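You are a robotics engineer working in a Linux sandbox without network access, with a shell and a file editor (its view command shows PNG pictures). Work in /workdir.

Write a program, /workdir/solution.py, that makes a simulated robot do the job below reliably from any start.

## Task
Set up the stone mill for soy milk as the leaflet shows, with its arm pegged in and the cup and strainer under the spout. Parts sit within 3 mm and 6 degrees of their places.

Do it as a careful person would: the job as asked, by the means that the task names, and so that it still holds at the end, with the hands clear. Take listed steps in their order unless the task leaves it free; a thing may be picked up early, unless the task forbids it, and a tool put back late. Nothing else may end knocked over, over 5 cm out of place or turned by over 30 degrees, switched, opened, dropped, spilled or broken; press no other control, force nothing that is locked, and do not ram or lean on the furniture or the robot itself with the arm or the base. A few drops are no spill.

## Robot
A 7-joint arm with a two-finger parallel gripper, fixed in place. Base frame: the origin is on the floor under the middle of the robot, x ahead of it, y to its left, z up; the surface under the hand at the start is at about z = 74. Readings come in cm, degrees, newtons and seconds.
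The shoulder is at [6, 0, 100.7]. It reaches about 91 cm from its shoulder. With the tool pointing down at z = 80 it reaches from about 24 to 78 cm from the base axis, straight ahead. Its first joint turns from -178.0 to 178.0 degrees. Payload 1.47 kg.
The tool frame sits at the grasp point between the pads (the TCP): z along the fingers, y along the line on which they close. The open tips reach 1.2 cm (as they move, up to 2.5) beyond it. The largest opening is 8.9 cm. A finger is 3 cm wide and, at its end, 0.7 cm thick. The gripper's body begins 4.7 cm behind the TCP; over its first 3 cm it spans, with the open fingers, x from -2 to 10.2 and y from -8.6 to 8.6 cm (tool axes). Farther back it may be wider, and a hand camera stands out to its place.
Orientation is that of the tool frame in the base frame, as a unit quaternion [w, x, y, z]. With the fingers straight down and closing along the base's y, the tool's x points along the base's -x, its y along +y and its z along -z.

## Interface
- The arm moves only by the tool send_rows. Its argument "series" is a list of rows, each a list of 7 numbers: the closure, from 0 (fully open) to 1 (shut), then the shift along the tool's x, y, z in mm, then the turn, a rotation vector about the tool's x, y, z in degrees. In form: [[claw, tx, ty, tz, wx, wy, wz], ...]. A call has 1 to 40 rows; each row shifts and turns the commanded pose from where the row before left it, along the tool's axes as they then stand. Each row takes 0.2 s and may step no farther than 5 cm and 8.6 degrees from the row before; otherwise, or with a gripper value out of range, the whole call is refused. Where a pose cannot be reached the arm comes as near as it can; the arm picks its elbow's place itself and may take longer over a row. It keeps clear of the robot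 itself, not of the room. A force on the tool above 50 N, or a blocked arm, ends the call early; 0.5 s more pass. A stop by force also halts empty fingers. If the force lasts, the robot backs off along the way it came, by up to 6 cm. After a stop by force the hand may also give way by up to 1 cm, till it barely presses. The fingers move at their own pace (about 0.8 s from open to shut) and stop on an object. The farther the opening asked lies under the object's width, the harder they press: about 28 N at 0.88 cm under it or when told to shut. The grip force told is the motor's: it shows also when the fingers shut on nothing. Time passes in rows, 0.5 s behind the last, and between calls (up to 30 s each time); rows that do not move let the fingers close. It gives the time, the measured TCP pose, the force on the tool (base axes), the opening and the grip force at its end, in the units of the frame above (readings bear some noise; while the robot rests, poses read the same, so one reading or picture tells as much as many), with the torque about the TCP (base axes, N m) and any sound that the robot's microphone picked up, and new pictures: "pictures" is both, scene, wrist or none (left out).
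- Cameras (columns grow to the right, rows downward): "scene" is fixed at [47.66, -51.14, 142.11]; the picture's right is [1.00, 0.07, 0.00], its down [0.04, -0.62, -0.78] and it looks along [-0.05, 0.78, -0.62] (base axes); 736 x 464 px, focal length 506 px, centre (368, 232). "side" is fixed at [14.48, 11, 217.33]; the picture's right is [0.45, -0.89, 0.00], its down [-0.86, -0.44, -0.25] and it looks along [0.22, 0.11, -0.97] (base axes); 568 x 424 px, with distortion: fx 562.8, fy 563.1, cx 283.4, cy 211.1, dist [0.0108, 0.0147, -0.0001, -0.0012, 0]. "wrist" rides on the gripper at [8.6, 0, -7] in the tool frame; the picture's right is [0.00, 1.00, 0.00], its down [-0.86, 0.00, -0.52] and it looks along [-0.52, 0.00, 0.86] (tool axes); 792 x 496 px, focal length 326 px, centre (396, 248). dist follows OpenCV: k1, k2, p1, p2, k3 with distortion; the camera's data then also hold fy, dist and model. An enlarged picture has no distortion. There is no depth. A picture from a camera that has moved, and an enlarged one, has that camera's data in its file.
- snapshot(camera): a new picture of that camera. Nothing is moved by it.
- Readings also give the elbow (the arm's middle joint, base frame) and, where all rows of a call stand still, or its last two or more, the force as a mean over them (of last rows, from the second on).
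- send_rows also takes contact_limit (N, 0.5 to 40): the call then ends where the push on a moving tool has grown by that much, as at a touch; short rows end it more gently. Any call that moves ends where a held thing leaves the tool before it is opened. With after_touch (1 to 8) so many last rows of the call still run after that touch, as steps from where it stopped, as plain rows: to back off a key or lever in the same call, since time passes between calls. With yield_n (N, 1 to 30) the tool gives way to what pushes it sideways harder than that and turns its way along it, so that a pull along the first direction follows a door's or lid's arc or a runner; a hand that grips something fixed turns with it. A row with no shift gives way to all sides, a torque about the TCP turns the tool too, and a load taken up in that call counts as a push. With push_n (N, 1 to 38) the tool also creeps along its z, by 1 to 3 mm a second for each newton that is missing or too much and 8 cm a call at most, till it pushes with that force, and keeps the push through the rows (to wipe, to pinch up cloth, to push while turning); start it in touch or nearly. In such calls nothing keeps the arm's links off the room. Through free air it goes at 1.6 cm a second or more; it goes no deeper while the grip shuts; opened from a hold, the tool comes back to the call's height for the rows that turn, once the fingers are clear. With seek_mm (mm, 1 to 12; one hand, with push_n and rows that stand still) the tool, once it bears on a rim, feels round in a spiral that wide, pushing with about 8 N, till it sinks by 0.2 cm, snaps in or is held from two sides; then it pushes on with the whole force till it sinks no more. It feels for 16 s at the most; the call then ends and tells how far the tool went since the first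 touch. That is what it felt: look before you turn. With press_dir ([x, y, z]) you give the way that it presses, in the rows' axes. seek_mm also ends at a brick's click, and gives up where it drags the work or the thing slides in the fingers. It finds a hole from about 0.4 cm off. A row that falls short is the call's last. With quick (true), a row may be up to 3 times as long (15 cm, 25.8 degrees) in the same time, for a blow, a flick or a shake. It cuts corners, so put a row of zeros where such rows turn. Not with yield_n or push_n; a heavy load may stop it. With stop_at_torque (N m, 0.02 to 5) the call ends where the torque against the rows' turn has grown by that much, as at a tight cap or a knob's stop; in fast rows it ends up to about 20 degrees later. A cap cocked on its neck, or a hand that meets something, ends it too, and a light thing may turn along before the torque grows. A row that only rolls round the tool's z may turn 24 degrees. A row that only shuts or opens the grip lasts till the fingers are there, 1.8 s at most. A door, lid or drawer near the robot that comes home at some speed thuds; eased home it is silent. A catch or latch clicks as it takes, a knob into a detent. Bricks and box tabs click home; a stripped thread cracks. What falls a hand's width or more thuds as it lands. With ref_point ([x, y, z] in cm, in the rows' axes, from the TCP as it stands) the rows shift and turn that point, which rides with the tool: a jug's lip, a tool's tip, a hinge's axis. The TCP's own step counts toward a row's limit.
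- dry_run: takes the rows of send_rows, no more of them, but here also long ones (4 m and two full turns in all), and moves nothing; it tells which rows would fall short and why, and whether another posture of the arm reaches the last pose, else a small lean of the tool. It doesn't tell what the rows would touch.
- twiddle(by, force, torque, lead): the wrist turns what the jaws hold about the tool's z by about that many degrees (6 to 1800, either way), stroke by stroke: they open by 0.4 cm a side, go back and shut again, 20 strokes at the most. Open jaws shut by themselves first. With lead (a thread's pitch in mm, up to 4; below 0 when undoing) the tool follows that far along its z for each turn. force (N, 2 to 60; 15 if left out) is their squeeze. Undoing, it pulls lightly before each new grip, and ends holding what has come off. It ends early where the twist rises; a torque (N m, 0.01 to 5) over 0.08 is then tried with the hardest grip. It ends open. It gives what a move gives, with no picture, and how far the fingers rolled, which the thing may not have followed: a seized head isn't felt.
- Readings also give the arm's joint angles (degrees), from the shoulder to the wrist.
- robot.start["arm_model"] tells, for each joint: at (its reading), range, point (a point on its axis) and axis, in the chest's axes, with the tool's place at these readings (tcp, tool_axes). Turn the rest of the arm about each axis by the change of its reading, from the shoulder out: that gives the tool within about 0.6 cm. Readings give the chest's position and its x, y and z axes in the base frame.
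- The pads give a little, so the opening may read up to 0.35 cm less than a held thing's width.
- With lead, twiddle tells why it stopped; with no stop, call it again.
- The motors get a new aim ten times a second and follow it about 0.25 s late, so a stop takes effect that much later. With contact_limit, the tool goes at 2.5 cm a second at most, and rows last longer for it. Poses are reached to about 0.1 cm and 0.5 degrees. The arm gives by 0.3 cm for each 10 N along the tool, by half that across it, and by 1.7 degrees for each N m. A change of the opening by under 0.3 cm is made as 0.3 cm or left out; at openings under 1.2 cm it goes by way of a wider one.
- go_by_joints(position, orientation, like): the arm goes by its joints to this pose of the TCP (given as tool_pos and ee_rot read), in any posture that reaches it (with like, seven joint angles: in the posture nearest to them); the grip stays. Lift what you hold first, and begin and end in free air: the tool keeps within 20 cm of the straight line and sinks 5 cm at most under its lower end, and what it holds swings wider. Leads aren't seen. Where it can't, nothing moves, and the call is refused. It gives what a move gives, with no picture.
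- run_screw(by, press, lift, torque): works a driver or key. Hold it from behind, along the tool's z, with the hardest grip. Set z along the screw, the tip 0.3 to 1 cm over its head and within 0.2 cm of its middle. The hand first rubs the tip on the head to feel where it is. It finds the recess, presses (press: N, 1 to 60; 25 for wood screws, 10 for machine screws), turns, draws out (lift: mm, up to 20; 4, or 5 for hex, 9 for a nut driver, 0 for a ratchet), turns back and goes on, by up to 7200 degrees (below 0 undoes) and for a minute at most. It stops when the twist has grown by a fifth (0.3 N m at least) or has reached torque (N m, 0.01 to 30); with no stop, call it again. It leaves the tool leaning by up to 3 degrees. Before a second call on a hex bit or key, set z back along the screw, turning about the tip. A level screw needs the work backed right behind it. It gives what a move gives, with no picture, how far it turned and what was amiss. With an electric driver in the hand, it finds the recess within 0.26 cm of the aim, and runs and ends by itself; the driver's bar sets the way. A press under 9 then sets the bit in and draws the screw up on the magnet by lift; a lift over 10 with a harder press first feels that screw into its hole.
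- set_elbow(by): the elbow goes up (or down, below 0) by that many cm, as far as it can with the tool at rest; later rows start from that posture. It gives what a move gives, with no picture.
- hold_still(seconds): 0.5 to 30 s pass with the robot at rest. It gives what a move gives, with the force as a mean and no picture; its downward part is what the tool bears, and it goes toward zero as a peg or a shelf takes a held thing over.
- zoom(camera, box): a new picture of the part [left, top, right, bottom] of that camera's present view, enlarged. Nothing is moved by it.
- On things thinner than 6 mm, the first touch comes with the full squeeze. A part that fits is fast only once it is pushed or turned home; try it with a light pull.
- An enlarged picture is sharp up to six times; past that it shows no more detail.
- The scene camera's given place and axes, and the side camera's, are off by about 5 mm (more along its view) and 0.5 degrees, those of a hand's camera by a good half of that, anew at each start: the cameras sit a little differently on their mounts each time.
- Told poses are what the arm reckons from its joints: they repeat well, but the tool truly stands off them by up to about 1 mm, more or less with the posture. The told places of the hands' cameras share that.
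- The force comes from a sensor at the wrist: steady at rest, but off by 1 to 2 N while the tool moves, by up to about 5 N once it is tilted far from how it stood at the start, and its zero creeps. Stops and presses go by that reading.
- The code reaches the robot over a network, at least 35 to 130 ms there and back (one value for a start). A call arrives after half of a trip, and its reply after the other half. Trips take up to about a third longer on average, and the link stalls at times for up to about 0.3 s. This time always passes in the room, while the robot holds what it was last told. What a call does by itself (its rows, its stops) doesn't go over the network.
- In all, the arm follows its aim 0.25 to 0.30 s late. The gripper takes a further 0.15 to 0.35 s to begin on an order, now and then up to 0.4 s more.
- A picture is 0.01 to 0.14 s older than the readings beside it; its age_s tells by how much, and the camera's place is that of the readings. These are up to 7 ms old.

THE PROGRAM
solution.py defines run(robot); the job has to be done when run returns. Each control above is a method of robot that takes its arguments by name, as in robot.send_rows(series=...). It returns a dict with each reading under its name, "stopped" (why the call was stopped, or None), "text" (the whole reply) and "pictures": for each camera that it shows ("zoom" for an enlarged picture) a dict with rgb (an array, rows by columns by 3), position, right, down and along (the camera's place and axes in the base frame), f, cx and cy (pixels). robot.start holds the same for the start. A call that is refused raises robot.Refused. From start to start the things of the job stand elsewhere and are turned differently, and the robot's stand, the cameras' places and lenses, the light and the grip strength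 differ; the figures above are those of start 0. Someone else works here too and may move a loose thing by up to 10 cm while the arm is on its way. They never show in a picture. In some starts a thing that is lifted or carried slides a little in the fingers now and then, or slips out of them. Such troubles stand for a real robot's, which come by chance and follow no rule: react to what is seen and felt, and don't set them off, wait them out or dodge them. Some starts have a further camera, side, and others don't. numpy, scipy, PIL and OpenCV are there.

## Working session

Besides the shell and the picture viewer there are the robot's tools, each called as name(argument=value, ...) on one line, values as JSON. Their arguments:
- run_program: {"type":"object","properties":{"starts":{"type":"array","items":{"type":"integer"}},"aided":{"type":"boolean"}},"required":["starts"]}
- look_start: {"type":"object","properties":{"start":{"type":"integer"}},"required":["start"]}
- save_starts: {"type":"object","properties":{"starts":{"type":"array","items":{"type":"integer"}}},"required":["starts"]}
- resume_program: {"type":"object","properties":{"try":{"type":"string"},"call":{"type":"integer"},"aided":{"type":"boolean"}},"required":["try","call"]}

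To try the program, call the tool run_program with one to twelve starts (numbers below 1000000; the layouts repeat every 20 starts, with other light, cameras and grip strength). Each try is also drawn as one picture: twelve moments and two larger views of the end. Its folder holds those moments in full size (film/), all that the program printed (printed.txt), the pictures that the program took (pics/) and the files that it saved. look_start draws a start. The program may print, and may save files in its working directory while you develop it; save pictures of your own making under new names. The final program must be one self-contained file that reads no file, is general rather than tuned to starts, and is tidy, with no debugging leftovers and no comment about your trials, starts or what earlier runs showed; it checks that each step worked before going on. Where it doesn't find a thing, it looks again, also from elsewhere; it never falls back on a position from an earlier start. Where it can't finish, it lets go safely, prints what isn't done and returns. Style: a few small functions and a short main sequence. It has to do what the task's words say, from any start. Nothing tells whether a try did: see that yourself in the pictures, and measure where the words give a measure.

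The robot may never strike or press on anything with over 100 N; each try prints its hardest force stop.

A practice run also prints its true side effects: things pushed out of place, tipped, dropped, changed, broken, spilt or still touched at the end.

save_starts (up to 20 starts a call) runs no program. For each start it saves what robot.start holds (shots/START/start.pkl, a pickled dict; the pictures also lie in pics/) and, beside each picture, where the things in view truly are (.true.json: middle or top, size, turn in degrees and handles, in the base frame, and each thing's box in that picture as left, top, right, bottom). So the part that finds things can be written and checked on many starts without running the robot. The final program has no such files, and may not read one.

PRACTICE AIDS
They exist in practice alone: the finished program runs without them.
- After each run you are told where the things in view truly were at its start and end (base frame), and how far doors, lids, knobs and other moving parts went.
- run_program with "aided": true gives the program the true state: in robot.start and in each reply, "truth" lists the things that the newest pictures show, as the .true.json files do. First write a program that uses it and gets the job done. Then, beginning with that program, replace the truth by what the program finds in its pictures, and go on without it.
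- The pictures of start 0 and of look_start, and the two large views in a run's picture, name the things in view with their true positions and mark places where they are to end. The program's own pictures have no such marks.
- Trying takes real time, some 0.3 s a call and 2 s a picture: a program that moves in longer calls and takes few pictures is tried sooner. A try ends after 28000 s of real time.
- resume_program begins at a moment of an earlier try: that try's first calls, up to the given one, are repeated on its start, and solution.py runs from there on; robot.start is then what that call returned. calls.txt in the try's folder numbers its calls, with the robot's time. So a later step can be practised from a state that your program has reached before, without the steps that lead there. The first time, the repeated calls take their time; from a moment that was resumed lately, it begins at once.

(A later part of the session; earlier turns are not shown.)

```bash
cd /workdir; cat src/d_search.py src/e_arm.py
```

```text
# ---------------------------------------------------------------- finding things

def likeness(chroma, colour):
    """From -1 to 1: how much rather the pixels are of this colour than of the others."""
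    odds = {}
    for name, (red, blue, red_spread, blue_spread, link) in COLOURS.items():
        a, b = (chroma[..., 0] - red) / red_spread, (chroma[..., 1] - blue) / blue_spread
        far = (a * a - 2 * link * a * b + b * b) / (1 - link ** 2)
        odds[name] = (1 + far / 4) ** -3 / (red_spread * blue_spread * np.sqrt(1 - link ** 2))
    anything = 0.05 + 0.03 * sum(odds.values()) + 0.3 * (odds["table"] + odds["mat"])
    own = odds[colour] * (3 if colour in ("table", "mat") else 1)
    return (own - anything) / (own + anything)


def ground_grid(centre, reach, cell, z=TABLE):
    steps = np.arange(-reach, reach + cell / 2, cell)
    return np.stack(np.broadcast_arrays(centre[0] + steps, centre[1] + steps[:, None], z), -1)


def table_white(view):
    """The commonest chroma of the surface under the camera."""
    points = ground_grid(view.eye + 15 * view.camera[:3, 2], 30, 1.5).reshape(-1, 3)
    chroma = view.chroma(view.project(points[view.shows(points)])[None])[0] + view.white
    white = np.median(chroma, 0)
    for width in np.geomspace(0.06, 0.02, 12):
        white = np.average(chroma, 0, bell(chroma - white, width).prod(1) + 1e-12)
    return white


def find_plate(corners, tone, views, masks, frame, reach):
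    """The pose within reach (x, y, heading) of the frame at which a plate's tone stands out best along its rim."""
    sides = np.roll(corners, -1, 0) - corners
    rim = np.vstack([spread(a, a + side, np.linalg.norm(side) / 10) for a, side in zip(corners, sides)])
    inward = np.repeat(unit(np.roll(sides, -1, 0)), 10, 0)
    pixels, images = np.mgrid[:792:3, :496:3].T, []
    for view in views:
        seen = view.shows(view.unproject(pixels.reshape(-1, 2), 100), masks).reshape(pixels.shape[:2])
        images.append(np.where(seen, tone(view, pixels), np.nan).astype(np.float32))
    random = np.random.default_rng(0)
    tries = random.uniform(-1, 1, (12000, 3)) * reach
    for strip in 2.5, 2, 1.5, 1, 0.7:
        poses = np.tile(np.eye(4), (len(tries), 1, 1))
        poses[:, :2, 3], poses[:, :3, :3] = tries[:, :2], Rotation.from_rotvec(tries[:, 2:] * Z, degrees=True).as_matrix()
        inner, outer = (apply(frame @ poses, rim + way * inward) for way in (strip, -strip))
        rises = [sample(image, view.project(inner) / 3) - sample(image, view.project(outer) / 3)
                 for view, image in zip(views, images)]
        contrast = np.nansum(np.clip(rises, -1, 1), 0) / (np.isfinite(rises).sum(0) + 0.5)
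        best = np.argsort(-contrast.sum(1))[:40]
        tries = np.repeat(tries[best], 50, 0) + random.normal(0, 0.6 * strip, (2000, 3))
    return frame @ poses[best[0]]


def find_furniture(basin, views, shoulder):
    """The table's frame (x along its front, y away from the robot), the two mats and the leaflet."""
    def oblong(size, z):
        return np.array([(-1, -1, 0), (1, -1, 0), (1, 1, 0), (-1, 1, 0)]) * (*size, 0) / 2 + z * Z

    ahead = shift(*basin.centre[:2], TABLE) @ turn(Z, heading_of(basin.centre - shoulder) - 90)
    table = find_plate(oblong(TABLE_SIZE, 0), lambda view, at: sample(view.logs, at)[..., 1], views, [basin],
                       ahead @ shift(y=10), (25, 22, 35))
    found = {}
    for name, side in ("rack", -1), ("mat", 1):
        found[name] = find_plate(oblong((23, 19), 1), lambda view, at: likeness(view.chroma(at), "mat"), views, [basin],
                                 table @ shift(28 * side, -10), (24, 24, 40))
    plate = np.array([(-21, 0, 0), (21, 0, 0), (21, 15.25, 26.5), (-21, 15.25, 26.5)])
    found["leaflet"] = find_plate(plate, lambda view, at: np.clip(view.chroma(at)[..., 1] / 0.07, 0, 1), views, [basin],
                                  table @ shift(y=12), (28, 16, 30))
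    return table, {name: fit(Body(SHAPES[name], T), views, [basin], (0.8, 0.6, 0.4, 0.2, 0.1, 0.1), LEVEL)
                   for name, T in found.items()}


def colour_map(points, views, colour, masks):
    """The likeness at a grid of points, over the views that show them."""
    total, count = -0.05, 0.3
    for view in views:
        seen = view.shows(points.reshape(-1, 3), masks).reshape(points.shape[:2])
        total, count = total + seen * likeness(view.chroma(view.project(points)), colour), count + seen
    return (total / count).astype(np.float32)


class Patch:
    """The colours of one view round a place, against which silhouettes of one shape are scored."""

    def __init__(self, view, shape, place, reach, masks, others):
        self.view, self.shape, self.place = view, shape, place
        self.cell = 1.3 * shape.step * view.scale(place)
        self.half, self.slack = (int(length / (1.3 * shape.step)) + 4 for length in (1.2 * shape.radius, reach))
        pixels = view.project(place) + self.cell * ground_grid((0, 0), self.half + self.slack, 1)[..., :2]
        depth, flat = view.f / view.scale(place), pixels.reshape(-1, 2)
        seen = view.shows(view.unproject(flat, max(depth - shape.radius, 1)), others)
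        seen &= view.shows(view.unproject(flat, 3 * depth), masks)
        chroma = view.chroma(pixels)
        self.maps = [(likeness(chroma, colour) * seen.reshape(pixels.shape[:2])).astype(np.float32)
                     for colour in shape.colours]
        self.weight = seen.mean()

    def scores(self, body, offsets):
        """Up to 1, for each offset of the body: its colours lie under its silhouette, and not round it."""
        points, middle = apply(body.pose, self.shape.skin[:, :3]), self.view.project(body.centre)
        order = np.argsort(-apply(self.view.back, points)[:, 2])
        x, y = np.clip(np.round((self.view.project(points) - middle) / self.cell) + self.half, 0, 2 * self.half)[order].T
        paint = np.zeros((2 * self.half + 1,) * 2, np.uint8)
        paint[y.astype(int), x.astype(int)] = self.shape.paint[order] + 1
        inside = np.sign(paint)
        ring = cv2.dilate(inside, np.ones((5, 5))) - inside
        parts = [(image, paint == k + 1) for k, image in enumerate(self.maps)] + [(-np.max(self.maps, 0), ring)]
        total = sum(cv2.matchTemplate(image, mask.astype(np.float32), cv2.TM_CCORR) for image, mask in parts)
        at = (self.view.project(body.centre + offsets) - self.view.project(self.place)) / self.cell + self.slack
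        return sample(total, at[None])[0] / (inside.sum() + ring.sum())


def colour_masks(shape, others):
    """The known bodies that could be taken for this shape by their colour."""
    return [body for body in others if body.shape is SHAPES["leaflet"] or any(
        likeness(np.array(COLOURS[theirs][:2]), shape.colours[0]) > -0.5 for theirs in body.shape.colours)]


def colour_support(body, views, others):
    patches = [Patch(view, body.shape, body.centre, 0, colour_masks(body.shape, others), others) for view in views]
    return np.average([patch.scores(body, np.zeros((1, 3)))[0] for patch in patches],
                      weights=[patch.weight + 1e-6 for patch in patches])


def likely_places(shape, views, others, ground, count):
    """The places over the ground grid where the shape's first colour gathers."""
    masks, cell = colour_masks(shape, others), ground[0, 1, 0] - ground[0, 0, 0]
    blobs = []
    for height in 0.25, 0.6, 1, 1.4:
        likely = np.maximum(colour_map(ground + height * shape.radius * Z, views, shape.colours[0], masks), 0) ** 2
        narrow, wide = (cv2.GaussianBlur(likely, (0, 0), share * shape.radius / cell) for share in (0.3, 0.7))
        blobs.append(narrow - wide)
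    likely = np.max(blobs, 0)
    places, least = [], max(0.2 * likely.max(), 0.01)
    while len(places) < count and likely.max() > least:
        places.append(ground.reshape(-1, 3)[likely.argmax()])
        likely[np.linalg.norm(ground - places[-1], axis=2) < 1.2 * shape.radius] = 0
    return places


def resting_turns(name):
    yaws = [turn(Z, yaw) for yaw in range(0, 360, 15)]
    if name == "basin":
        return yaws
    if name in ("arm", "spout"):
        return [yaw @ turn(X, roll) for yaw in yaws for roll in ((0, 90) if name == "arm" else (0, 90, 180, 270))]
    return [np.eye(4), turn(X, 180)] + [yaw @ ON_EDGE for yaw in yaws]


def best_silhouette(bodies, patches, reach):
    """For each of the bodies, its score and the body shifted to where its silhouette fits best."""
    shape = bodies[0].shape
    offsets = np.mgrid[-reach:reach:15j, -reach:reach:15j, -0.5:0.5:3j].reshape(3, -1).T
    found = []
    for body in bodies:
        scores = sum(patch.weight * patch.scores(body, offsets) for patch in patches)
        scores = scores / sum(patch.weight for patch in patches) - 0.02 * abs(offsets[:, 2])
        found.append((scores.max(), Body(shape, pose(offsets[scores.argmax()]) @ body.pose)))
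    return sorted(found, key=lambda pair: -pair[0])


def guesses_at(name, place, views, others):
    """A few unlike poses in which the thing may rest at this place, with their scores and the views of it."""
    shape = SHAPES[name]
    reach = 0.8 + 0.35 * shape.radius
    bodies = [Body(shape, T @ pose(-shape.centre)) for T in resting_turns(name)]
    bodies = [Body(shape, pose(place - body.skin()[:, 2].min() * Z) @ body.pose) for body in bodies]
    middle = np.mean([body.centre for body in bodies], 0)
    patches = [Patch(view, shape, middle, 1.5 * reach + 1.5, colour_masks(shape, others), others)
               for view in views if view.shows(middle[None])[0]]
    guesses = []
    for score, body in best_silhouette(bodies, patches, reach) if patches else ():
        fresh = all(np.linalg.norm(as_step(body.back @ other.pose)[3:]) > 0.9 for _, other, _ in guesses)
        if fresh and len(guesses) < 4 or np.allclose(body.pose[:3, :3], np.eye(3)):
            guesses.append((score, body, [patch.view for patch in patches]))
    return guesses


def support(body, views, others):
    """Up to 2: how well edges and colours bear the body out."""
    return edge_support(body, views, others) + colour_support(body, views, others)


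def best_fit(bodies, views, others):
    """The support and the body that comes out best when each is fitted to its edges."""
    fitted = [fit(body, views, others, (0.35, 0.25, 0.2, 0.15, 0.1, 0.07, 0.05)) for body in bodies]
    return max(((support(body, views, others), body) for body in fitted), key=lambda pair: pair[0])


def rivals(name, body):
    """The poses that this one is easily mistaken for."""
    leaned = [body.turned(turn(axis, degrees)) for axis in (X, Y) for degrees in (-13, 13)]
    own_turns = {"handle": [(X, 180)], "peg": [(X, 180)], "spout": [(Z, 180)], "arm": [(Z, 180), (X, 30), (X, -30)]}
    return leaned + [body.turned(turn(body.pose[:3, :3] @ axis, degrees)) for axis, degrees in own_turns.get(name, ())]


def polish(name, best, views, others):
    """Goes on to a rival pose for as long as one fits the views better."""
    for _ in range(0 if name == "basin" else 4):
        rival = best_fit(rivals(name, best[1]), views, others)
        if rival[0] < best[0] + 0.01:
            break
        best = rival
    return spun_to_holes(best[1], views, others) if name == "stone" else best


def spun_to_holes(stone, views, others):
    """The stone turned about its axis till its two holes lie on dark spots, after its support."""
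    spins, darkness = np.array([stone.pose @ turn(Z, degrees) for degrees in range(360)]), 0
    for view in views:
        for spots in apply(spins, [(3.75, 0, 3.6), (-1.13, 0, 3.55)]).swapaxes(0, 1):
            green = sample(view.logs, view.project(spots)[None])[0, :, 1]
            darkness += (np.median(green) - green) * view.shows(spots, [stone, *others])
    best = gaussian_filter1d(darkness, 4, mode="wrap").argmax()
    stone = fit(Body(stone.shape, spins[best]), views, others, (0.15, 0.1, 0.07, 0.05, 0.04))
    return support(stone, views, others), stone


def find(name, views, others, ground):
    """The best-supported body of that name on the ground grid, after its support."""
    places = likely_places(SHAPES[name], views, others, ground, 6)
    guesses = sorted((guess for place in places for guess in guesses_at(name, place, views, others)), key=lambda g: -g[0])
    fits = [(best_fit([body], showing, others), showing) for score, body, showing in guesses[:10]
            if score > guesses[0][0] - 0.3]
    fits.sort(key=lambda entry: -entry[0][0])
    return max([(0, None)] + [polish(name, *entry, others) for entry in fits[:2]], key=lambda pair: pair[0])


# ---------------------------------------------------------------- the arm's joints

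class Arm:
    """Kinematics for planning; every method takes many postures (in radians) at once."""

    def __init__(self, start):
        model = start["arm_model"]
        chest = pose(start["chest position"], np.transpose(start["chest axes"]))
        self.at = np.radians(model["at"])
        self.low, self.high = np.radians(model["range"]).T
        self.low[5] = 0  # The wrist bends one way only, so that it never flips with a load.
        self.points, self.axes = apply(chest, model["point"]), unit(model["axis"] @ chest[:3, :3].T)
        self.tool = chest @ pose(model["tcp"], Rotation.from_matrix(np.transpose(model["tool_axes"])).as_matrix())
        self.shoulder = self.points[0]

    def chain(self, postures):
        """The joints' points and axes, and the tool's pose."""
        T = np.tile(np.eye(4), (len(postures), 1, 1))
        points, axes = [], []
        for point, axis, change in zip(self.points, self.axes, (postures - self.at).T):
            points.append(T[:, :3, :3] @ point + T[:, :3, 3])
            axes.append(T[:, :3, :3] @ axis)
            joint = np.tile(np.eye(4), (len(postures), 1, 1))
            joint[:, :3, :3] = Rotation.from_rotvec(np.outer(change, axis)).as_matrix()
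            joint[:, :3, 3] = point - joint[:, :3, :3] @ point
            T = T @ joint
        return np.stack(points, 1), np.stack(axes, 1), T @ self.tool

    def links(self, postures):
        """Points along the middle of the arm, from the elbow to the hand."""
        points, _, tool = self.chain(postures)
        ends = np.concatenate([points[:, [3, 5]], apply(tool, [(0, 0, -25), (0, 0, -21)])], 1)
        return np.concatenate([ends[:, :-1] + share * np.diff(ends, axis=1) for share in np.linspace(0, 1, 6)], 1)

    def solve(self, targets, postures, rounds=30):
        """Postures near the given ones that reach the targets with the elbow up, and how awkward each is."""
        for left in range(rounds, -1, -1):
            points, axes, tool = self.chain(postures)
            miss = np.c_[(targets[:, :3, 3] - tool[:, :3, 3]) / 30,
                         Rotation.from_matrix(targets[:, :3, :3] @ tool[:, :3, :3].transpose(0, 2, 1)).as_rotvec()]
            J = np.concatenate([np.cross(axes, tool[:, None, :3, 3] - points) / 30, axes], 2).transpose(0, 2, 1)
            if left:
                inverted = np.linalg.solve(J @ J.transpose(0, 2, 1) + 1e-3 * np.eye(6), J).transpose(0, 2, 1)
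                ease = np.clip(postures, self.low + 0.5, self.high - 0.5) - postures
                ease[:, 2] -= 0.3 * postures[:, 2]
                ease *= 0.5 * (left > 6)
                step = ease + (inverted @ (miss - (J @ ease[..., None])[..., 0])[..., None])[..., 0]
                step /= np.maximum(1, abs(step).max(1, keepdims=True) / 0.5)
                postures = np.clip(postures + step, self.low + 0.1, self.high - 0.1)
        room = np.minimum(postures - self.low, self.high - postures).min(1)
        agility = np.linalg.svd(J, compute_uv=False)[:, -1]
        awkward = (np.interp(room, (0.1, 0.2, 0.45), (3, 1, 0)) + 12 * np.maximum(0.2 - agility, 0) + 0.5 * postures[:, 2] ** 2
                   + 2 * np.maximum(abs(postures[:, 4]) - 1.8, 0) + 3 * np.maximum(-0.5 - postures[:, 1], 0))
        return postures, np.where(abs(miss).max(1) < 0.003, awkward, np.inf)

    def reach(self, targets, near):
        """The best posture for each target and its cost, which counts the way from the posture near."""
        wrists = [(twist, bend, roll) for twist, bend in ((0, 1.2), (1.5, 1), (-1.5, 1)) for roll in (-1.7, 1.7)]
        headings = np.arctan2(*(targets[:, :2, 3] - self.shoulder[:2]).T[::-1])
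        seeds = np.array([(heading, 0.3, 0, 1.8, *wrist) for heading in headings for wrist in wrists])
        found, cost = self.solve(np.repeat(targets, len(wrists), 0), seeds)
        cost = (cost + 0.08 * abs(found - near).sum(1)).reshape(len(targets), -1)
        return found[cost.argmin(1) + len(wrists) * np.arange(len(targets))], cost.min(1)
```

```bash
cd /workdir; cat src/f_plan.py src/g_rig.py
```

```text
# ---------------------------------------------------------------- planning

Grasp = namedtuple("Grasp", "cost tool width gap", defaults=[0.8])


class Relief:
    """The heights of everything in the room, with the wall behind the table and the cabinet at its left end."""
    CELL, CORNER = 0.15, np.array([-75, -100])

    def __init__(self, table, bodies, floor=TABLE):
        self.back, self.grown = inverse(table), {}
        self.heights = np.full((1100, 1000), floor, np.float32)
        left, rear = self.cells(apply(table, (1 - TABLE_SIZE[0] / 2, TABLE_SIZE[1] / 2 - 1, 0)))
        if bodies:
            self.heights[:left], self.heights[:, rear:] = 300, 300
        for body in bodies:
            points = apply(body.pose, np.vstack([body.shape.skin, body.shape.creases])[:, :3])
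            np.maximum.at(self.heights, self.cells(points), points[:, 2])

    def cells(self, points):
        flat = (points @ self.back[:2, :3].T + (self.back[:2, 3] - self.CORNER)) / self.CELL
        return tuple(np.clip(flat[..., k].astype(np.int32), 0, self.heights.shape[k] - 1) for k in (0, 1))

    def top(self, points, margin):
        """The height of the highest thing within the margin of each point."""
        if margin not in self.grown:
            size = 2 * round(margin / self.CELL) + 1
            kernel = cv2.getStructuringElement(cv2.MORPH_ELLIPSE if 0.3 < margin < 3 else cv2.MORPH_RECT, (size, size))
            self.grown[margin] = cv2.dilate(self.heights, kernel)
        return self.grown[margin][self.cells(points)]

    def rise(self, points, margin):
        """How far each set of points must rise to keep the margin."""
        return (self.top(points, margin) - points[..., 2]).max(-1) + 0.8 * margin

    def hand_rise(self, tools, width, limit, margins=(0.13, 0.6)):
        """How far each tool pose must rise to keep the margins of fingers and hand, exact up to the limit."""
        rise = np.full(len(tools), -np.inf)
        for stride in 9, 1:
            for points, margin in zip(hand_points(round(min(width, 8.8), 1)), margins):
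                fair = rise <= limit
                if fair.any():
                    rise[fair] = np.maximum(rise[fair], self.rise(apply(tools[fair], points[::stride]), margin))
        return rise


def pinches(shape, turned):
    """The ways in which the pads can take the shape with the tool turned like this."""
    turned = pose(shape.centre * abs(turned[:3, 1])) @ turned
    x, y, z, _, facing, _ = moved(inverse(turned), shape.skin).T
    pace, found = max(0.25, shape.radius / 10), []
    for middle in spread([x.min() - 1], [x.max() + 1], 1.3 * pace)[:, 0]:
        for tip in np.arange(z.min() + 0.45, min(z.min() + 5, z.max() + 0.7), 0.6 * pace):
            half = abs(y[(abs(x - middle) < 1.7) & (z < tip + 0.1)]).max(initial=0)
            touch = (abs(x - middle) < 1.45) & (tip - 3.5 < z) & (z < tip - 0.2) & (y < 0.05 - half) & (facing < -0.97)
            if touch.sum() > 2 and half < 3.8:
                centre = np.array([x[touch].mean(), 0, z[touch].mean()])
                extent = np.hypot(np.ptp(x[touch]), np.ptp(z[touch])) + shape.step
                lever = np.linalg.norm(apply(turned, centre) - shape.centre)
                inset = min(1.5 - abs(centre[0] - middle), tip - 0.15 - centre[2])
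                cost = 1 / extent + 0.1 * lever + 0.2 / inset + 0.05 * abs(tip - 1.3 - centre[2])
                found.append(Grasp(cost, turned @ shift(middle, 0, tip - tip_reach(2 * half)), round(2 * half, 1)))
    return found


@lru_cache(None)
def grasps(name):
    """The grasps of a part, as tool poses in its frame, in groups of one orientation."""
    turns = [turn(Y, 180 + lean) for lean in range(-165 if name in ("arm", "spout") else 0, 181, 15)]
    groups = [pinches(SHAPES[name], turned) for turned in turns + [ON_EDGE] * (name in PINS)]
    groups = [sorted(group, key=lambda grasp: grasp.cost) for group in groups if group]
    return [[grasp._replace(tool=spin @ grasp.tool @ roll) for grasp in group] for group in groups
            for roll in (np.eye(4), turn(Z, 180)) for spin in (SPINS if name == "stone" else SPINS[:1])]


def stance_costs(arm, near, relief, tools):
    """The posture for each tool pose and its cost, which is infinite if the arm can't work there."""
    tilt = np.degrees(np.arccos(np.clip(-tools[:, 2, 2], -1, 1)))
    postures, costs, fair = np.zeros((len(tools), 7)), np.full(len(tools), np.inf), tilt < 95
    if fair.any():
        postures[fair], costs[fair] = arm.reach(tools[fair], near)
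        costs[relief.rise(arm.links(postures), 7.5) > 0] = np.inf
    return postures, costs + 0.008 * tilt


class Site:
    """The equivalent poses in which a part lies or is to lie; the hand may let it fall, or slide it in."""

    def __init__(self, poses, shape, table, others, fall=0.0, slide=None):
        self.poses, self.fall, self.relief = poses, fall, Relief(table, others)
        self.checks = [(self.relief, np.eye(4), 0), (self.relief, np.eye(4), 2),
                       (Relief(table, [Body(shape, poses[0])]), np.eye(4), 2)]
        self.checks += [] if slide is None else [(self.relief, pose(slide), 0)]

    def rise(self, tools, grasp):
        """How far the hand must stay above the tool poses to shut and open there."""
        rise = np.zeros(len(tools))
        for relief, offset, gaps in self.checks:
            fair = rise <= self.fall
            if fair.any():
                width = grasp.width + gaps * grasp.gap
                rise[fair] = np.maximum(rise[fair], relief.hand_rise(offset @ tools[fair], width, self.fall))
        return rise

    def costs(self, grasp, among):
        """The cost of the lack of room for the hand, at the poses that are among the given ones."""
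        tools, rise = self.poses @ grasp.tool, np.full(len(self.poses), np.inf)
        rise[among] = self.rise(tools[among], grasp)
        fair = rise <= self.fall
        tight = self.relief.hand_rise(tools[fair], grasp.width + 2 * grasp.gap, 1.2, (0.45, 1.5))
        rise[fair], rise[~fair] = rise[fair] + 0.5 * np.clip(tight, 0, 1.2), np.inf
        return rise


def plan_grasp(name, sites, arm, near, noise):
    """The cheapest grasp that serves at all the sites: its cost, itself, and the pose picked at each site."""
    groups = [([stance_costs(arm, near, site.relief, site.poses @ group[0].tool)[1] + noise(len(site.poses))
                for site in sites], group) for group in grasps(name)
              if all((site.poses @ group[0].tool)[:, 2, 2].min() < 0.08 for site in sites)]
    best = 30, None, None
    for stances, group in sorted(groups, key=lambda pair: sum(map(min, pair[0]))):
        for grasp in group + [grasp._replace(cost=grasp.cost + 0.5, gap=0.45) for grasp in group]:
            total, picked = grasp.cost + sum(map(min, stances)), []
            for site, stance in zip(sites, stances):
                if total < best[0]:
                    costs = stance - stance.min()
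                    costs += site.costs(grasp, total + costs < best[0])
                    total += costs.min()
                    picked.append(site.poses[costs.argmin()])
            if total < best[0]:
                best = total, grasp, picked
    return best


# ---------------------------------------------------------------- the robot and what it knows

class Trouble(Exception):
    """A step did not go as planned."""


class Rig:
    """The robot, with the poses of its tool given in the frame that its wrist camera tells."""

    def __init__(self, robot):
        self.robot, self.reading, self.arm = robot, robot.start, Arm(robot.start)
        self.claw, self.bias, self.mounting, self.white = 0.0, np.eye(4), np.eye(4), (0, 0)
        self.table, self.things, self.mounted, self.luck = np.eye(4), {}, set(), 0.0
        self.held, self.held_name, self.grasp, self.taken_from = None, None, None, None
        self.random = np.random.default_rng(0)

    def told(self):
        w, x, y, z = self.reading["ee_rot"]
        return pose(self.reading["tool_pos"], Rotation.from_quat([x, y, z, w]).as_matrix())

    def tool(self):
        return self.told() @ self.bias

    def posture(self):
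        return np.radians(self.reading["joint angles"])

    def others(self, *names):
        return [body for name, body in self.things.items() if name not in names]

    def noise(self, count):
        """Added to costs, so that a step that has failed is tried another way."""
        return self.luck * self.random.random(count)

    def note(self, reading):
        """Takes in a reply; says whether its call ran to the end, and raises if the fingers have lost their load."""
        self.reading = self.robot.hold_still(seconds=0.5) if self.held and reading["stopped"] else reading
        if self.held and self.reading["grip_width"] < 0.3:
            fallen = shift(z=TABLE + 3 - self.tool()[2, 3]) @ self.tool() @ self.held.pose
            self.things[self.held_name], self.held = Body(self.held.shape, fallen), None
            raise Trouble("it has slipped out")
        return not reading["stopped"]

    def send(self, steps, **options):
        """Runs steps (cm, radians, in the tool's axes); says whether they all ran."""
        rows = [[self.claw, *map(float, 10 * step[:3]), *map(float, np.degrees(step[3:]))] for step in steps]
        return all(self.note(self.robot.send_rows(series=rows[k:k + 40], **options)) for k in range(0, len(rows), 40))

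    def follow(self, poses, **options):
        return self.send([as_step(inverse(a) @ b) for a, b in zip(poses, poses[1:])], **options)

    def glide(self, target, pace=1.5, **options):
        """Goes straight to the target, at most pace cm to a row."""
        whole = as_step(inverse(self.tool()) @ target)
        count = int(max(np.linalg.norm(whole[:3]) / pace, np.linalg.norm(whole[3:]) / 0.07)) + 1
        return self.follow([small_move(whole * k / count) for k in range(count + 1)], **options)

    def grip(self, width):
        self.claw = float(np.clip(1 - width / OPENING, 0, 1))
        self.send([np.zeros(6)])

    def swing(self, posture):
        """Goes to a posture by the joints, or along the same way by rows if that is refused."""
        tools = self.arm.chain(np.linspace(self.posture(), posture, 41))[2]
        x, y, z, w = Rotation.from_matrix(tools[-1, :3, :3]).as_quat().tolist()
        try:
            arrived = self.note(self.robot.go_by_joints(position=tools[-1, :3, 3].tolist(), orientation=[w, x, y, z],
                                                        like=np.degrees(posture).tolist()))
        except self.robot.Refused:
            arrived = self.follow(tools)
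        if not arrived:
            raise Trouble("the arm was stopped on its way")

    def picture(self, centre, radius):
        """A wrist picture of what lies within the radius of the centre."""
        self.note(self.robot.hold_still(seconds=0.5))
        lens, size = self.robot.start["pictures"]["wrist"], np.array([792, 496])
        p = apply(inverse(self.tool() @ MOUNT @ self.mounting), centre)
        depth = max(p[2], 1)
        half = size / 2 * np.clip(lens["f"] * radius * np.linalg.norm(p) / depth ** 2 / 248, 0.2, 1)
        middle = np.clip((lens["cx"], lens["cy"]) + lens["f"] * p[:2] / depth, half, size - half)
        box = np.clip([middle - half, middle + half], 0, size).ravel().tolist()
        picture = self.robot.zoom(camera="wrist", box=box)["pictures"]["zoom"]
        view = View(picture, self.mounting, self.reading["grip_width"], self.white)
        view.hand += [Body(self.held.shape, view.tool @ self.held.pose)] if self.held else []
        self.bias = inverse(self.told()) @ view.tool
        return view


def clearance_rise(rig, relief, tools, margins=(1.5, 2.5)):
    """How far each tool pose must rise for the hand and its load to travel."""
    rise = relief.hand_rise(tools, rig.reading["grip_width"], np.inf, margins)
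    if rig.held:
        rise = np.maximum(rise, relief.rise(apply(tools @ rig.held.pose, rig.held.shape.creases[::3, :3]), margins[0]))
    return rise


def relief_of(rig):
    """The room as far as it is known; till then, whatever stands on the table is taken to be tall."""
    return Relief(rig.table, rig.others()) if "leaflet" in rig.things else Relief(rig.table, [], TALLEST)


def route_to(rig, relief, goal):
    """The lowest series of postures by which the arm gets to the goal posture clear of everything."""
    ends = np.array([rig.posture(), goal])
    tools = rig.arm.chain(ends)[2]
    outward = (tools[:, :3, 3] - rig.arm.shoulder) * (1, 1, 0)
    for drift, level in product((0, (outward - 45 * unit(outward)) / 60), (0, 3, 6, 10, 15, 20, 27, 35)):
        raised, lifts = tools.copy(), np.maximum(tools[:, 2, 3].min() + level - tools[:, 2, 3], 0)
        raised[:, :3, 3] += lifts[:, None] * (Z - drift)
        corners = [ends[0], *rig.arm.solve(raised, ends, 6)[0][lifts > 0], goal]
        legs = [(a, b, abs(b - a).max()) for a, b in zip(corners, corners[1:])]
        path = np.vstack([np.linspace(a, b, int(span / 0.015) + 2) for a, b, span in legs])
        hand = clearance_rise(rig, relief, rig.arm.chain(path)[2], (1.05, 1.8))
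        if max(hand.max(), relief.rise(rig.arm.links(path), 7.5).max()) < 0:
            return [posture for a, b, span in legs for posture in np.linspace(a, b, int(span / 0.9) + 2)[1:]]
    raise Trouble("no free way")


def lift_clear(rig, relief):
    rise = clearance_rise(rig, relief, rig.tool()[None])[0]
    if rise > 0:
        rig.glide(shift(z=min(rise + 0.5, 2)) @ rig.tool(), 0.5)
    if rise > 1.5:
        rig.glide(shift(z=min(rise - 1.5, 25)) @ rig.tool())


def travel(rig, target):
    """Takes the tool up out of wherever it is, across, and down to the target."""
    relief = relief_of(rig)
    lift_clear(rig, relief)
    above = shift(z=np.clip(clearance_rise(rig, relief, target[None])[0] + 0.5, 0, 25)) @ target
    posture = rig.arm.reach(target[None], rig.posture())[0]
    for posture in route_to(rig, relief, rig.arm.solve(above[None], posture, 6)[0][0]):
        rig.swing(posture)
    if above[2, 3] > target[2, 3] + 0.1 and not rig.glide(target, contact_limit=8):
        raise Trouble("the way down is blocked")
```

```bash
cd /workdir; cat src/h_look.py
```

```text
# ---------------------------------------------------------------- looking

def look_at(rig, centre, radius, distance, before=(), name=None, slants=(15, 35)):
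    """Takes a picture of a place, or of the named thing there, from a side unlike the views before."""
    relief = relief_of(rig)
    cameras = np.array([pose(centre) @ turn(Z, side) @ turn(Y, slant) @ turn(Z, roll) @ turn(X, 180) @ shift(z=-distance)
                        for side, slant, roll in product(range(0, 360, 45), slants, range(0, 360, 45))]) @ turn(X, -12)
    tools = cameras @ inverse(MOUNT)
    tools = tools[clearance_rise(rig, relief, tools) < -0.5]
    costs = stance_costs(rig.arm, rig.posture(), relief, tools)[1] + rig.noise(len(tools))
    points = rig.things[name].skin()[:, :3] if name else centre + circle(radius / 2, 0, 1)[:, :3]
    for k in np.flatnonzero(np.isfinite(costs)):
        camera = tools[k] @ MOUNT
        hidden = [body.hides(points[::len(points) // 20 + 1], camera[:3, 3]) for body in rig.others(name)]
        costs[k] += 4 * np.any(hidden, 0).mean()
        for view in before:
            costs[k] += 0.04 * max(55 - angle(view.eye - centre, camera[:3, 3] - centre), 0)
            costs[k] += 0.015 * max(85 - angle(view.camera[:3, 0], camera[:3, 0]), 0)
    for k in np.argsort(costs)[:min(6, np.isfinite(costs).sum())]:
        try:
            travel(rig, tools[k])
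            return rig.picture(centre, radius)
        except Trouble:
            continue
    raise Trouble("no place to look from")


def views_of(rig, centre, radius, distance, count, **options):
    views = []
    for _ in range(count):
        views.append(look_at(rig, centre, radius, distance, views, **options))
    return views


def glimpse_basin(rig):
    """Finds the basin from where the hand starts, or else from high up to either side."""
    view = View(rig.robot.start["pictures"]["wrist"], width=rig.reading["grip_width"])
    ahead = heading_of(rig.tool()[:3, 3] - rig.arm.shoulder)
    for side in 0, -35, 35, -70, 70, 0:
        view.white = table_white(view)
        strength, basin = find("basin", [view], [], ground_grid(view.eye, 70, 1))
        if strength > 0.9:
            return basin
        way = turn(Z, ahead + side)[:3, 0]
        view = look_at(rig, (rig.arm.shoulder + 36 * way) * (1, 1, 0) + TABLE * Z, 60, 52, slants=(0,))
    raise Trouble("the basin is not found")


def levelled(basin):
    return Body(basin.shape, shift(*basin.pose[:2, 3], TABLE) @ turn(Z, heading_of(basin.pose[:3, 0])))


def survey_room(rig):
    """Finds the basin, calibrates the wrist camera on it, and finds the furniture round it."""
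    centre = glimpse_basin(rig).centre
    wide, close = [look_at(rig, centre, 60, 48, slants=(10,))], []
    rig.white = wide[0].white = table_white(wide[0])
    for _ in range(3):
        close.append(look_at(rig, centre, 17, 37, close, slants=(22,)))
        wide.append(rig.picture(centre, 60))
    strength, basin = find("basin", wide, [], ground_grid(centre, 25, 1))
    if strength < 0.9:
        raise Trouble("the basin is not found")
    basin, mounting = calibrate(levelled(basin), close + wide, [])
    if edge_support(basin, close, []) < 0.4:
        raise Trouble("the basin's edges don't fit")
    rig.mounting = mounting
    rig.table, rig.things = find_furniture(basin, wide, rig.arm.shoulder)
    rig.things["basin"] = basin


def ground_round(rig, centre, reach):
    """A grid over the table round the centre, at the height of what a loose thing may rest on."""
    ground = ground_grid(centre, reach, 0.4)
    bases = [body for key, body in rig.things.items() if key not in SEATS or key in rig.mounted]
    ground[..., 2] = Relief(rig.table, bases).top(ground, 0.45)
    ground[(abs(apply(inverse(rig.table), ground)[..., :2]) > np.divide(TABLE_SIZE, 2)).any(2), 2] = -1e3
    return ground


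def survey_parts(rig, names, centre):
    """Looks over the part of the table round the centre for the named parts, large ones first."""
    views = views_of(rig, centre, 24, 42, 2, slants=(12, 24))
    for name in sorted(names, key=lambda key: -len(SHAPES[key].skin) * SHAPES[key].step ** 2):
        strength, body = find(name, views, rig.others(name), ground_round(rig, centre, 28))
        if strength > SURE:
            rig.things[name] = body


def presence(body, views, others):
    """Up to 1: how well the part of the body that should show has its colours."""
    likes = [0.0]
    for view in views:
        skin, paint = body.skin()[::3], body.shape.paint[::3]
        seen = (unit(view.eye - skin[:, :3]) * skin[:, 3:]).sum(1) > 0.3
        seen[seen] = view.shows(skin[seen, :3], [body, *others])
        if seen.any():
            chroma = view.chroma(view.project(skin[seen, :3])[None])[0]
            likes += list(np.choose(paint[seen], [likeness(chroma, colour) for colour in body.shape.colours]))
    return np.mean(likes)


def borne_out(body, views, others):
    edges = edge_support(body, views, others, power=0)
    return edges > 0.7 or edges > 0.25 and edges + presence(body, views, others) > 0.6


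def seat_of(rig, name):
    """The pose in which the part sits on the one that bears it, which may be the arm with either face up."""
    bearer = rig.things[SEATS[name].on].pose
    return bearer @ turn(X, 180 * (name == "handle" and bearer[2, 2] < 0)) @ SEATS[name].pose


def misfit(rig, name):
    """How far (cm, degrees) a part is from its seat, whichever of its like sides is up."""
    body, seat = rig.things[name], seat_of(rig, name)
    tilt, turned = (angle(body.pose[:3, axis], seat[:3, axis]) for axis in (2, 0))
    if name in ("pivot", "arm"):
        tilt = min(tilt, 180 - tilt)
    return np.linalg.norm(body.centre - apply(seat, body.shape.centre)), max(tilt, turned * (name not in ROUND))


def swivel_of(rig):
    """By how many degrees the mill's arm, held or not, points past the way that the leaflet shows."""
    arm = rig.things["arm"].pose if "arm" in rig.things else rig.tool() @ rig.held.pose
    return heading_of(apply(inverse(seat_of(rig, "stone")) @ arm, (8.2, 0, 0)))


def is_seated(rig, name):
    gap, degrees = misfit(rig, name)
    if name == "handle" and abs(swivel_of(rig)) > 1.1:
        return False
    return gap < (0.2 if name == "arm" else 0.25) and degrees < (10 if name == "stone" else 5)


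def refit_bearer(rig, name, views):
    """Measures anew the thing that bears the named part; says whether it is where it was."""
    on = SEATS[name].on
    body = fit(rig.things[on], views, rig.others(on), (0.3, 0.2, 0.1, 0.07, 0.05, 0.03), (0.1, 0.1, 0.05, 0.002, 0.002, 0.02))
    there = borne_out(body, views, rig.others(on))
    if there:
        rig.things[on] = body
    return there


def inspect(rig, name):
    """Measures a thing closely from two sides, starting from where it is thought to be; says whether it is there."""
    body, others = rig.things[name], rig.others(name)
    mounted = name in SEATS and SEATS[name].on in rig.things and misfit(rig, name)[0] < 2
    radius = max(body.shape.radius + 2, 6 * mounted)
    views = views_of(rig, body.centre, radius, 17 + 1.2 * body.shape.radius, 2, name=name)
    body = polish(name, best_fit([body], views, others), views, others)[1]
    if not borne_out(body, views, others):
        strength, body = find(name, views, others, ground_round(rig, rig.things[name].centre, 6))
        if strength < SURE:
            return False
    rig.things[name] = body
    if mounted:
        refit_bearer(rig, name, views)
    return True


def locate(rig, name):
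    """Finds a part: where it was last seen, round that place, on its mat, then all over the table."""
    areas = [rig.things[mat].centre for mat, names in HOMES.items() if name in names]
    areas += list(apply(rig.table, [(x, y, 0) for y in (-18, 10) for x in (0, -36, 36)]))
    if name in rig.things:
        if inspect(rig, name):
            return
        areas.insert(0, rig.things.pop(name).centre)
    for centre in areas:
        survey_parts(rig, [name], centre)
        if name in rig.things and inspect(rig, name):
            return
        rig.things.pop(name, None)
    raise Trouble("it is not found")


def survey_mill(rig):
    """Measures the basin anew, wherever it now stands, and unlists the mounted parts that don't show in their seats."""
    old = rig.things["basin"]
    views = views_of(rig, old.centre, 24, 42, 3)
    basin = fit(old, views, rig.others("basin"), (0.3, 0.2, 0.1, 0.07, 0.05), LEVEL)
    if not borne_out(basin, views, rig.others("basin")):
        strength, basin = find("basin", views, [], ground_grid(old.centre, 20, 1))
        if strength < SURE:
            raise Trouble("the basin is not found")
        basin = fit(levelled(basin), views, [], (0.5, 0.3, 0.2, 0.1, 0.07, 0.05), LEVEL)
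    for name in "basin", *rig.mounted:
        rig.things[name] = Body(SHAPES[name], basin.pose @ old.back @ rig.things[name].pose)
    for name in [name for name in SEATS if name in rig.mounted and COVERS.get(name) not in rig.mounted]:
        rig.things[name] = fit(rig.things[name], views, rig.others(name), (0.3, 0.2, 0.1, 0.07, 0.05), NEAR)
        if not (borne_out(rig.things[name], views, rig.others(name)) and is_seated(rig, name)):
            rig.mounted.remove(name)
```

```bash
cd /workdir; cat src/i_work.py; cat dev/build.py; cat dev/lib.py
```

```text
# ---------------------------------------------------------------- handling parts

def way_in(name, seat):
    return -seat[:3, 0] if name == "arm" else -Z


def site_at(rig, name, T, seated=False):
    """The site of a part at a pose, or at its seat."""
    if name in ROUND and abs(T[2, 2]) < 0.999:
        T = T @ turn(Z, heading_of(T[2, :3]))
    slide = -(SEATS[name].depth + 0.8) * way_in(name, T) if seated and name == "arm" else None
    return Site(T @ SYMMETRIES[name], SHAPES[name], rig.table, rig.others(name), SEATS[name].fall * seated, slide)


def plan(rig, name, *sites):
    return plan_grasp(name, sites, rig.arm, rig.posture(), rig.noise)


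def take_hold(rig, name, grasp, lying):
    """Shuts the fingers on the part that lies at this pose, after a last look at it."""
    body, others = Body(SHAPES[name], lying), rig.others(name)
    rig.grip(grasp.width + 2 * grasp.gap)
    travel(rig, shift(z=4) @ lying @ grasp.tool)
    view = rig.picture(body.centre, body.shape.radius + 1.5)
    seen = fit(body, [view], others, (0.3, 0.2, 0.1, 0.05), (0.05, 0.05, 0.05, 0.005, 0.005, 0.005))
    if not borne_out(seen, [view], others) or np.linalg.norm(seen.centre - body.centre) > 0.35:
        raise Trouble("it has moved")
    tool = seen.pose @ grasp.tool
    for height, pace in (1.5, 0.5), (0.5, 0.2), (0, 0.1):
        if not rig.glide(shift(z=height) @ tool, pace, contact_limit=4) and rig.tool()[2, 3] > tool[2, 3] + 0.2:
            raise Trouble("the fingers met something")
    rig.grip(0)
    if not -0.55 < rig.reading["grip_width"] - grasp.width < 0.4:
        rig.grip(grasp.width + 2 * grasp.gap)
        raise Trouble("the grip is not as wide as it should be")
    rig.held, rig.held_name, rig.grasp, rig.taken_from = Body(body.shape, inverse(grasp.tool)), name, grasp, seen.pose
    del rig.things[name]


def let_go(rig):
    rig.things[rig.held_name] = Body(rig.held.shape, rig.tool() @ rig.held.pose)
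    rig.held = None
    rig.grip(rig.grasp.width + 2 * rig.grasp.gap)
    rig.glide(shift(z=3) @ rig.tool(), 0.6)


def measure_held(rig):
    """Measures how the part sits in the fingers, where it may have slid or swung."""
    view = rig.picture(apply(rig.tool(), rig.held.centre), rig.held.shape.radius + 1.5)
    first, others = view.hand.pop(), rig.others()
    body = fit(first, [view], others, (0.3, 0.2, 0.15, 0.1, 0.07, 0.05, 0.03), NEAR)
    if edge_support(body, [view], others, power=0) < 0.55:
        slid = [Body(first.shape, view.tool @ shift(x, 0, z) @ turn(Y, degrees) @ rig.held.pose)
                for x, z, degrees in product((-0.6, 0, 0.6), (-0.3, 0.4, 1.1), (-15, 0, 15))]
        strength, rival = best_fit(slid, [view], others)
        if strength > support(body, [view], others) + 0.1:
            body = fit(rival, [view], others, (0.05, 0.03), NEAR)
    if not borne_out(body, [view], others):
        raise Trouble("it has slipped")
    rig.held = Body(body.shape, inverse(view.tool) @ body.pose)


def feel_in(rig, goal, way, depth, slack):
    """Moves the tool along the way to the goal, feeling round for the hole if it meets the rim; says if it got in."""
    for short in 0.5, 0.2:
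        rig.glide(pose(-(depth + short) * way) @ goal, 0.1, contact_limit=5)
    rig.glide(pose(slack * way) @ goal, 0.1, contact_limit=4)
    if (goal - rig.tool())[:3, 3] @ way > 0.25:
        rig.send([np.zeros(6)] * 3, push_n=8, seek_mm=3, press_dir=(way @ rig.tool()[:3, :3]).tolist())
    return (goal - rig.tool())[:3, 3] @ way < 0.3


def square_up(rig):
    """With the mill's arm or its handle in the fingers, turns the stone till the arm points as the leaflet shows."""
    stone = rig.things["stone"]
    swivel = stone.pose @ turn(Z, -swivel_of(rig)) @ stone.back
    rig.glide(swivel @ rig.tool(), 0.1, contact_limit=10)
    for name in {"stone", "arm", "peg"} & rig.mounted:
        rig.things[name] = Body(SHAPES[name], swivel @ rig.things[name].pose)


def insert(rig, name, site, goal):
    """Brings the held part to its seat, turned as at the goal, lines it up by sight and feels it in."""
    seat, depth = seat_of(rig, name), SEATS[name].depth
    way, spin = way_in(name, seat), inverse(seat) @ goal

    def tool_at(short):
        return pose(-short * way) @ seat_of(rig, name) @ spin @ rig.held.back

    travel(rig, shift(z=1.5 * (name == "arm")) @ tool_at(depth + 1.5))
    for _ in range(3):
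        measure_held(rig)
        if not refit_bearer(rig, name, [rig.picture(seat[:3, 3], 9 if SEATS[name].on == "basin" else 6)]):
            raise Trouble("its seat has moved")
        rig.glide(tool_at(depth + 0.8), 0.3, contact_limit=5)
        measure_held(rig)
        fall = min(site.rise(tool_at(0)[None], rig.grasp)[0], site.fall)
        if feel_in(rig, tool_at(fall), way, depth - fall, 0 if fall or name == "arm" else 0.3):
            if name == "arm":
                rig.glide(tool_at(0), 0.1, contact_limit=10)
            if name in ("arm", "handle"):
                square_up(rig)
            return let_go(rig)
        rig.glide(pose(-(depth + 1.5) * way) @ tool_at(0), 0.3)
    raise Trouble("it does not go in")


def parking_poses(rig, name):
    """Poses on free, flat spots at an easy reach, in which the part rests as it is best taken from."""
    shape, relief = SHAPES[name], Relief(rig.table, rig.others(name))
    spots = apply(rig.table, np.mgrid[-48:49:3, -31:20:3, :1].reshape(3, -1).T)
    spots[:, 2] = relief.top(spots, 0.45)
    rims = spots[:, None] + circle(shape.radius + 1, 0, 1)[:, :3]
    flat = (abs(relief.top(rims, 0.45) - spots[:, 2:]).max(1) < 0.1) & (spots[:, 2] < TABLE + 1.5)
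    crowding = sum(np.minimum(relief.top(spots, margin) - spots[:, 2], 6) for margin in (4, 7.5, 11))
    costs = crowding + abs(np.linalg.norm((spots - rig.arm.shoulder)[:, :2], axis=1) - 48) / 4 + 3 * rig.noise(len(spots))
    costs[~flat] = np.inf
    for _ in range(3):
        spot = spots[costs.argmin()]
        costs[np.linalg.norm(spots - spot, axis=1) < 10] = np.inf
        inward = turn(Z, heading_of(rig.arm.shoulder - spot))
        lying = [inward @ turn(Z, side) @ turn(Y, 90) for side in (0, 70)]
        for turned in lying if name in PINS else [inward, turn(Z, 90) @ inward] + lying[1:] * (name != "arm"):
            turned = turned @ pose(-shape.centre)
            yield pose(spot + (0.1 - apply(turned, shape.creases[:, :3])[:, 2].min()) * Z) @ turned


def set_down(rig, T):
    """Lowers the held part to this pose, or till it touches, and lets go."""
    travel(rig, shift(z=2) @ T @ rig.held.back)
    with suppress(Trouble):
        measure_held(rig)
    if rig.held:
        rig.glide(shift(z=1.6) @ T @ rig.held.back, 0.3, contact_limit=5)
        rig.glide(shift(z=-0.4) @ T @ rig.held.back, 0.1, contact_limit=3)
        let_go(rig)


def park(rig, name, lying, seat=None):
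    """Moves a part to a free spot, from which it can go on to its seat if that is given; says whether it could."""
    options = []
    for T in parking_poses(rig, name):
        site = site_at(rig, name, T)
        cost, grasp, poses = plan(rig, name, lying, site)
        if grasp:
            options.append((cost + (plan(rig, name, site, seat)[0] if seat else 0), grasp, poses))
            if options[-1][0] < 9:
                break
    if options:
        _, grasp, (start, goal) = min(options, key=lambda option: option[0])
        take_hold(rig, name, grasp, start)
        set_down(rig, goal)
    return bool(options)


def make_room(rig, name):
    """Parks the nearest loose part, which keeps the fingers from this one."""
    skin = rig.things[name].skin()[:, :3]
    loose = [other for other in list(SEATS)[list(SEATS).index(name) + 1:] if other in rig.things]
    for other in sorted(loose, key=lambda key: rig.things[key].distance(skin, 30).min())[:2]:
        locate(rig, other)
        if park(rig, other, site_at(rig, other, rig.things[other].pose)):
            return
    raise Trouble("the fingers can't get at it")


def adjust(rig, name):
    """Takes the arm or its handle where it sits, and moves it to where it belongs."""
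    _, grasp, poses = plan(rig, name, site_at(rig, name, rig.things[name].pose))
    if not grasp:
        raise Trouble("the fingers can't get at it")
    take_hold(rig, name, grasp, poses[0])
    if name == "arm" and "peg" not in rig.mounted:
        seat = seat_of(rig, name)
        rig.glide(pose(seat[:3, 0] * (seat[:3, 0] @ (seat - poses[0])[:3, 3])) @ rig.tool(), 0.1, contact_limit=12)
    square_up(rig)
    let_go(rig)


def advance(rig, name):
    """Takes the part to its seat, or else to where it is more easily taken from."""
    if np.less(misfit(rig, name), {"arm": (2.6, 15), "handle": (0.25, 5)}.get(name, 0)).all():
        return adjust(rig, name)
    lying, seat = site_at(rig, name, rig.things[name].pose), site_at(rig, name, seat_of(rig, name), True)
    cost, grasp, poses = plan(rig, name, lying, seat)
    if cost < 5.5 + 2 * rig.luck:
        take_hold(rig, name, grasp, poses[0])
        insert(rig, name, seat, poses[1])
    elif not plan(rig, name, lying)[1] or not park(rig, name, lying, seat):
        make_room(rig, name)


def recover(rig, name):
    """After a trouble: puts back what is held and, if that was not the first, looks at all that may have been moved."""
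    if rig.held:
        set_down(rig, rig.taken_from)
    survey_mill(rig)
    for mat, names in HOMES.items():
        if name in names and rig.luck > 0.3:
            survey_parts(rig, set(names) - rig.mounted, rig.things[mat].centre)


def mount(rig, name):
    """Puts one part in its place and checks it there."""
    troubled = False
    for attempt in range(10):
        rig.luck = 0.2 * attempt
        try:
            if troubled:
                recover(rig, name)
            troubled = False
            locate(rig, name)
            if is_seated(rig, name):
                return rig.mounted.add(name)
            advance(rig, name)
        except (Trouble, rig.robot.Refused):
            troubled = True
    raise Trouble(f"the {name} could not be put in place")


def survey(rig):
    """Finds the room and the parts, with other views if it fails."""
    for attempt in range(3):
        rig.luck = attempt
        with suppress(Trouble, rig.robot.Refused):
            survey_room(rig)
            for mat in "mat", "rack":
                survey_parts(rig, HOMES[mat], rig.things[mat].centre)
            return
    raise Trouble("the mill is not found")


def stand_clear(rig):
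    """Puts back what is still held and raises the hand."""
    with suppress(Trouble, rig.robot.Refused):
        if rig.held:
            set_down(rig, rig.taken_from)
    with suppress(Trouble, rig.robot.Refused):
        lift_clear(rig, relief_of(rig))


def run(robot):
    rig = Rig(robot)
    try:
        survey(rig)
        for _ in range(3):
            for name in SEATS:
                if name not in rig.mounted:
                    mount(rig, name)
            survey_mill(rig)
            if rig.mounted == set(SEATS):
                break
    except (Trouble, robot.Refused) as trouble:
        print(f"Stopped: {trouble}.")
    stand_clear(rig)
    missing = [name for name in SEATS if name not in rig.mounted]
    print(f"Not seen in place: {', '.join(missing)}." if missing else "The mill is set up.")
import sys,glob
src=''.join(open(f).read() for f in sorted(glob.glob('/workdir/src/*.py')))
if len(sys.argv)>1:
    for f in sys.argv[1:]: src+='\n\n'+open(f'/workdir/dev/{f}.py').read()
compile(src,'solution.py','exec')
open('/workdir/solution.py','w').write(src); print(src.count('\n'),'lines')
import os,builtins,dis,types
os.makedirs('/tmp/b',exist_ok=True); os.chdir('/tmp/b'); G={}; code=compile(src,'solution.py','exec'); exec(code,G)
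def walk(c):
    for i in dis.get_instructions(c):
        if i.opname=='LOAD_GLOBAL' and i.argval not in G and not hasattr(builtins,i.argval): print('UNDEFINED',i.argval,c.co_name)
    for k in c.co_consts:
        if isinstance(k,types.CodeType): walk(k)
walk(code)
import os,sys,glob,pickle,json,time
os.environ['OMP_NUM_THREADS']='1'; os.environ['OPENBLAS_NUM_THREADS']='1'
from PIL import Image
def load(upto='z'):
    src=''.join(open(f).read() for f in sorted(glob.glob('/workdir/src/*.py')) if os.path.basename(f)[0]<=upto)
    open('/tmp/_src.py','w').write(src)
    return compile(src,'/tmp/_src.py','exec')
def start_of(i): return pickle.load(open(f'/workdir/shots/{i}/start.pkl','rb'))
SHORT={'stone mill basin':'basin','brass pivot':'pivot','top millstone':'stone','mill arm':'arm','locking peg':'peg','mill handle':'handle','bean hopper':'hopper','soy milk cup':'cup','pulp strainer':'strainer','bamboo spout':'spout'}
def truth_of(i):
    T={}
    for f in glob.glob(f'/workdir/shots/{i}/pics/*.true.json'):
        for t in json.load(open(f))['things']:
            n=SHORT.get(t['name'],t['name'])
            if 'green' in n: n='left' if t['centre'][2]>74.8 else 'right'
            if 'leaflet' in n: n='leaflet'
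            T[n]=t
    return T
def grid(ims,cols,out,size=None,labels=None):
    import cv2,numpy as np
    ims=[np.ascontiguousarray(cv2.resize(i,size,interpolation=cv2.INTER_AREA) if size else i) for i in ims]
    if labels:
        for i,l in zip(ims,labels): cv2.putText(i,str(l),(3,14),0,.5,(255,255,0),1,cv2.LINE_AA)
    while len(ims)%cols: ims.append(ims[0]*0)
    Image.fromarray(np.vstack([np.hstack(ims[i:i+cols]) for i in range(0,len(ims),cols)])).save(out)
def survey_of(i): return pickle.load(open(glob.glob(f'/workdir/runs/00[78]_start{i}/survey.pkl')[0],'rb'))
DEV='''
def overlay(view,rgb,bodies,others=(),col=(255,0,255)):
    im=(255*(rgb/255.)**.7).astype(np.uint8).copy()
    for b in bodies:
        for p in view.project(view.visible_edges(b,[o for o in others if o is not b])[:,:3]): cv2.circle(im,(int(p[0]*16),int(p[1]*16)),12,col,-1,cv2.LINE_AA,4)
    return im
def crop(view,im,body,size=160,m=1.25):
    c=view.project(body.centre); r=max(body.shape.radius*m,2)*view.scale(body.centre); k=size/(2*r)
    return cv2.warpAffine(im,np.array([[k,0,size/2-k*c[0]],[0,k,size/2-k*c[1]]]),(size,size),flags=cv2.INTER_AREA if k<1 else cv2.INTER_LINEAR)
def shot(view,rgb,body,others=(),size=160,m=1.25):
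    c=view.project(body.centre); r=max(body.shape.radius*m,2)*view.scale(body.centre); k=size/(2*r)
    im=crop(view,(255*(rgb/255.)**.7).astype(np.uint8),body,size,m)
    for p in (view.project(view.visible_edges(body,[o for o in others if o is not body])[:,:3])-c)*k+size/2: cv2.circle(im,(int(p[0]*16),int(p[1]*16)),6,(255,0,255),-1,cv2.LINE_AA,4)
    return im
def from_truth(name,t):
    sh=SHAPES[name]; c=shift(*t['centre']); Y0=turn(Z,t['yaw']); out=[]
    if name=='basin': return [c@Y0@shift(-4.35,0,-5.9)]
    k=t['tilt']
    if k==0: return [c@Y0@shift(*-sh.centre)]
    for d in range(0,360,15):
        R=turn((np.cos(np.radians(d)),np.sin(np.radians(d)),0),k)
        out.append(c@turn(Z,t['yaw']-np.degrees(np.arctan2(R[1,0],R[0,0])) if k<60 or k>120 else 0)@R@shift(*-sh.centre))
    return out
'''
DEV+='''
def load_v(path):
    d=pickle.load(open(path,'rb')); V=[]
    for pic,w in d['views']:
        pic=dict(pic,rgb=cv2.imdecode(pic['rgb'],1)); v=View(pic,d['mounting'],w,d['white']); v.rgb=pic['rgb']; V.append(v)
    return Body(SHAPES[d['name']],d['pose']),V,[Body(SHAPES[n],T) for n,T in d['others']]
def _f(v,d=2): return '['+' '.join(f'{x:.{d}f}' for x in np.ravel(v))+']'
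'''
```

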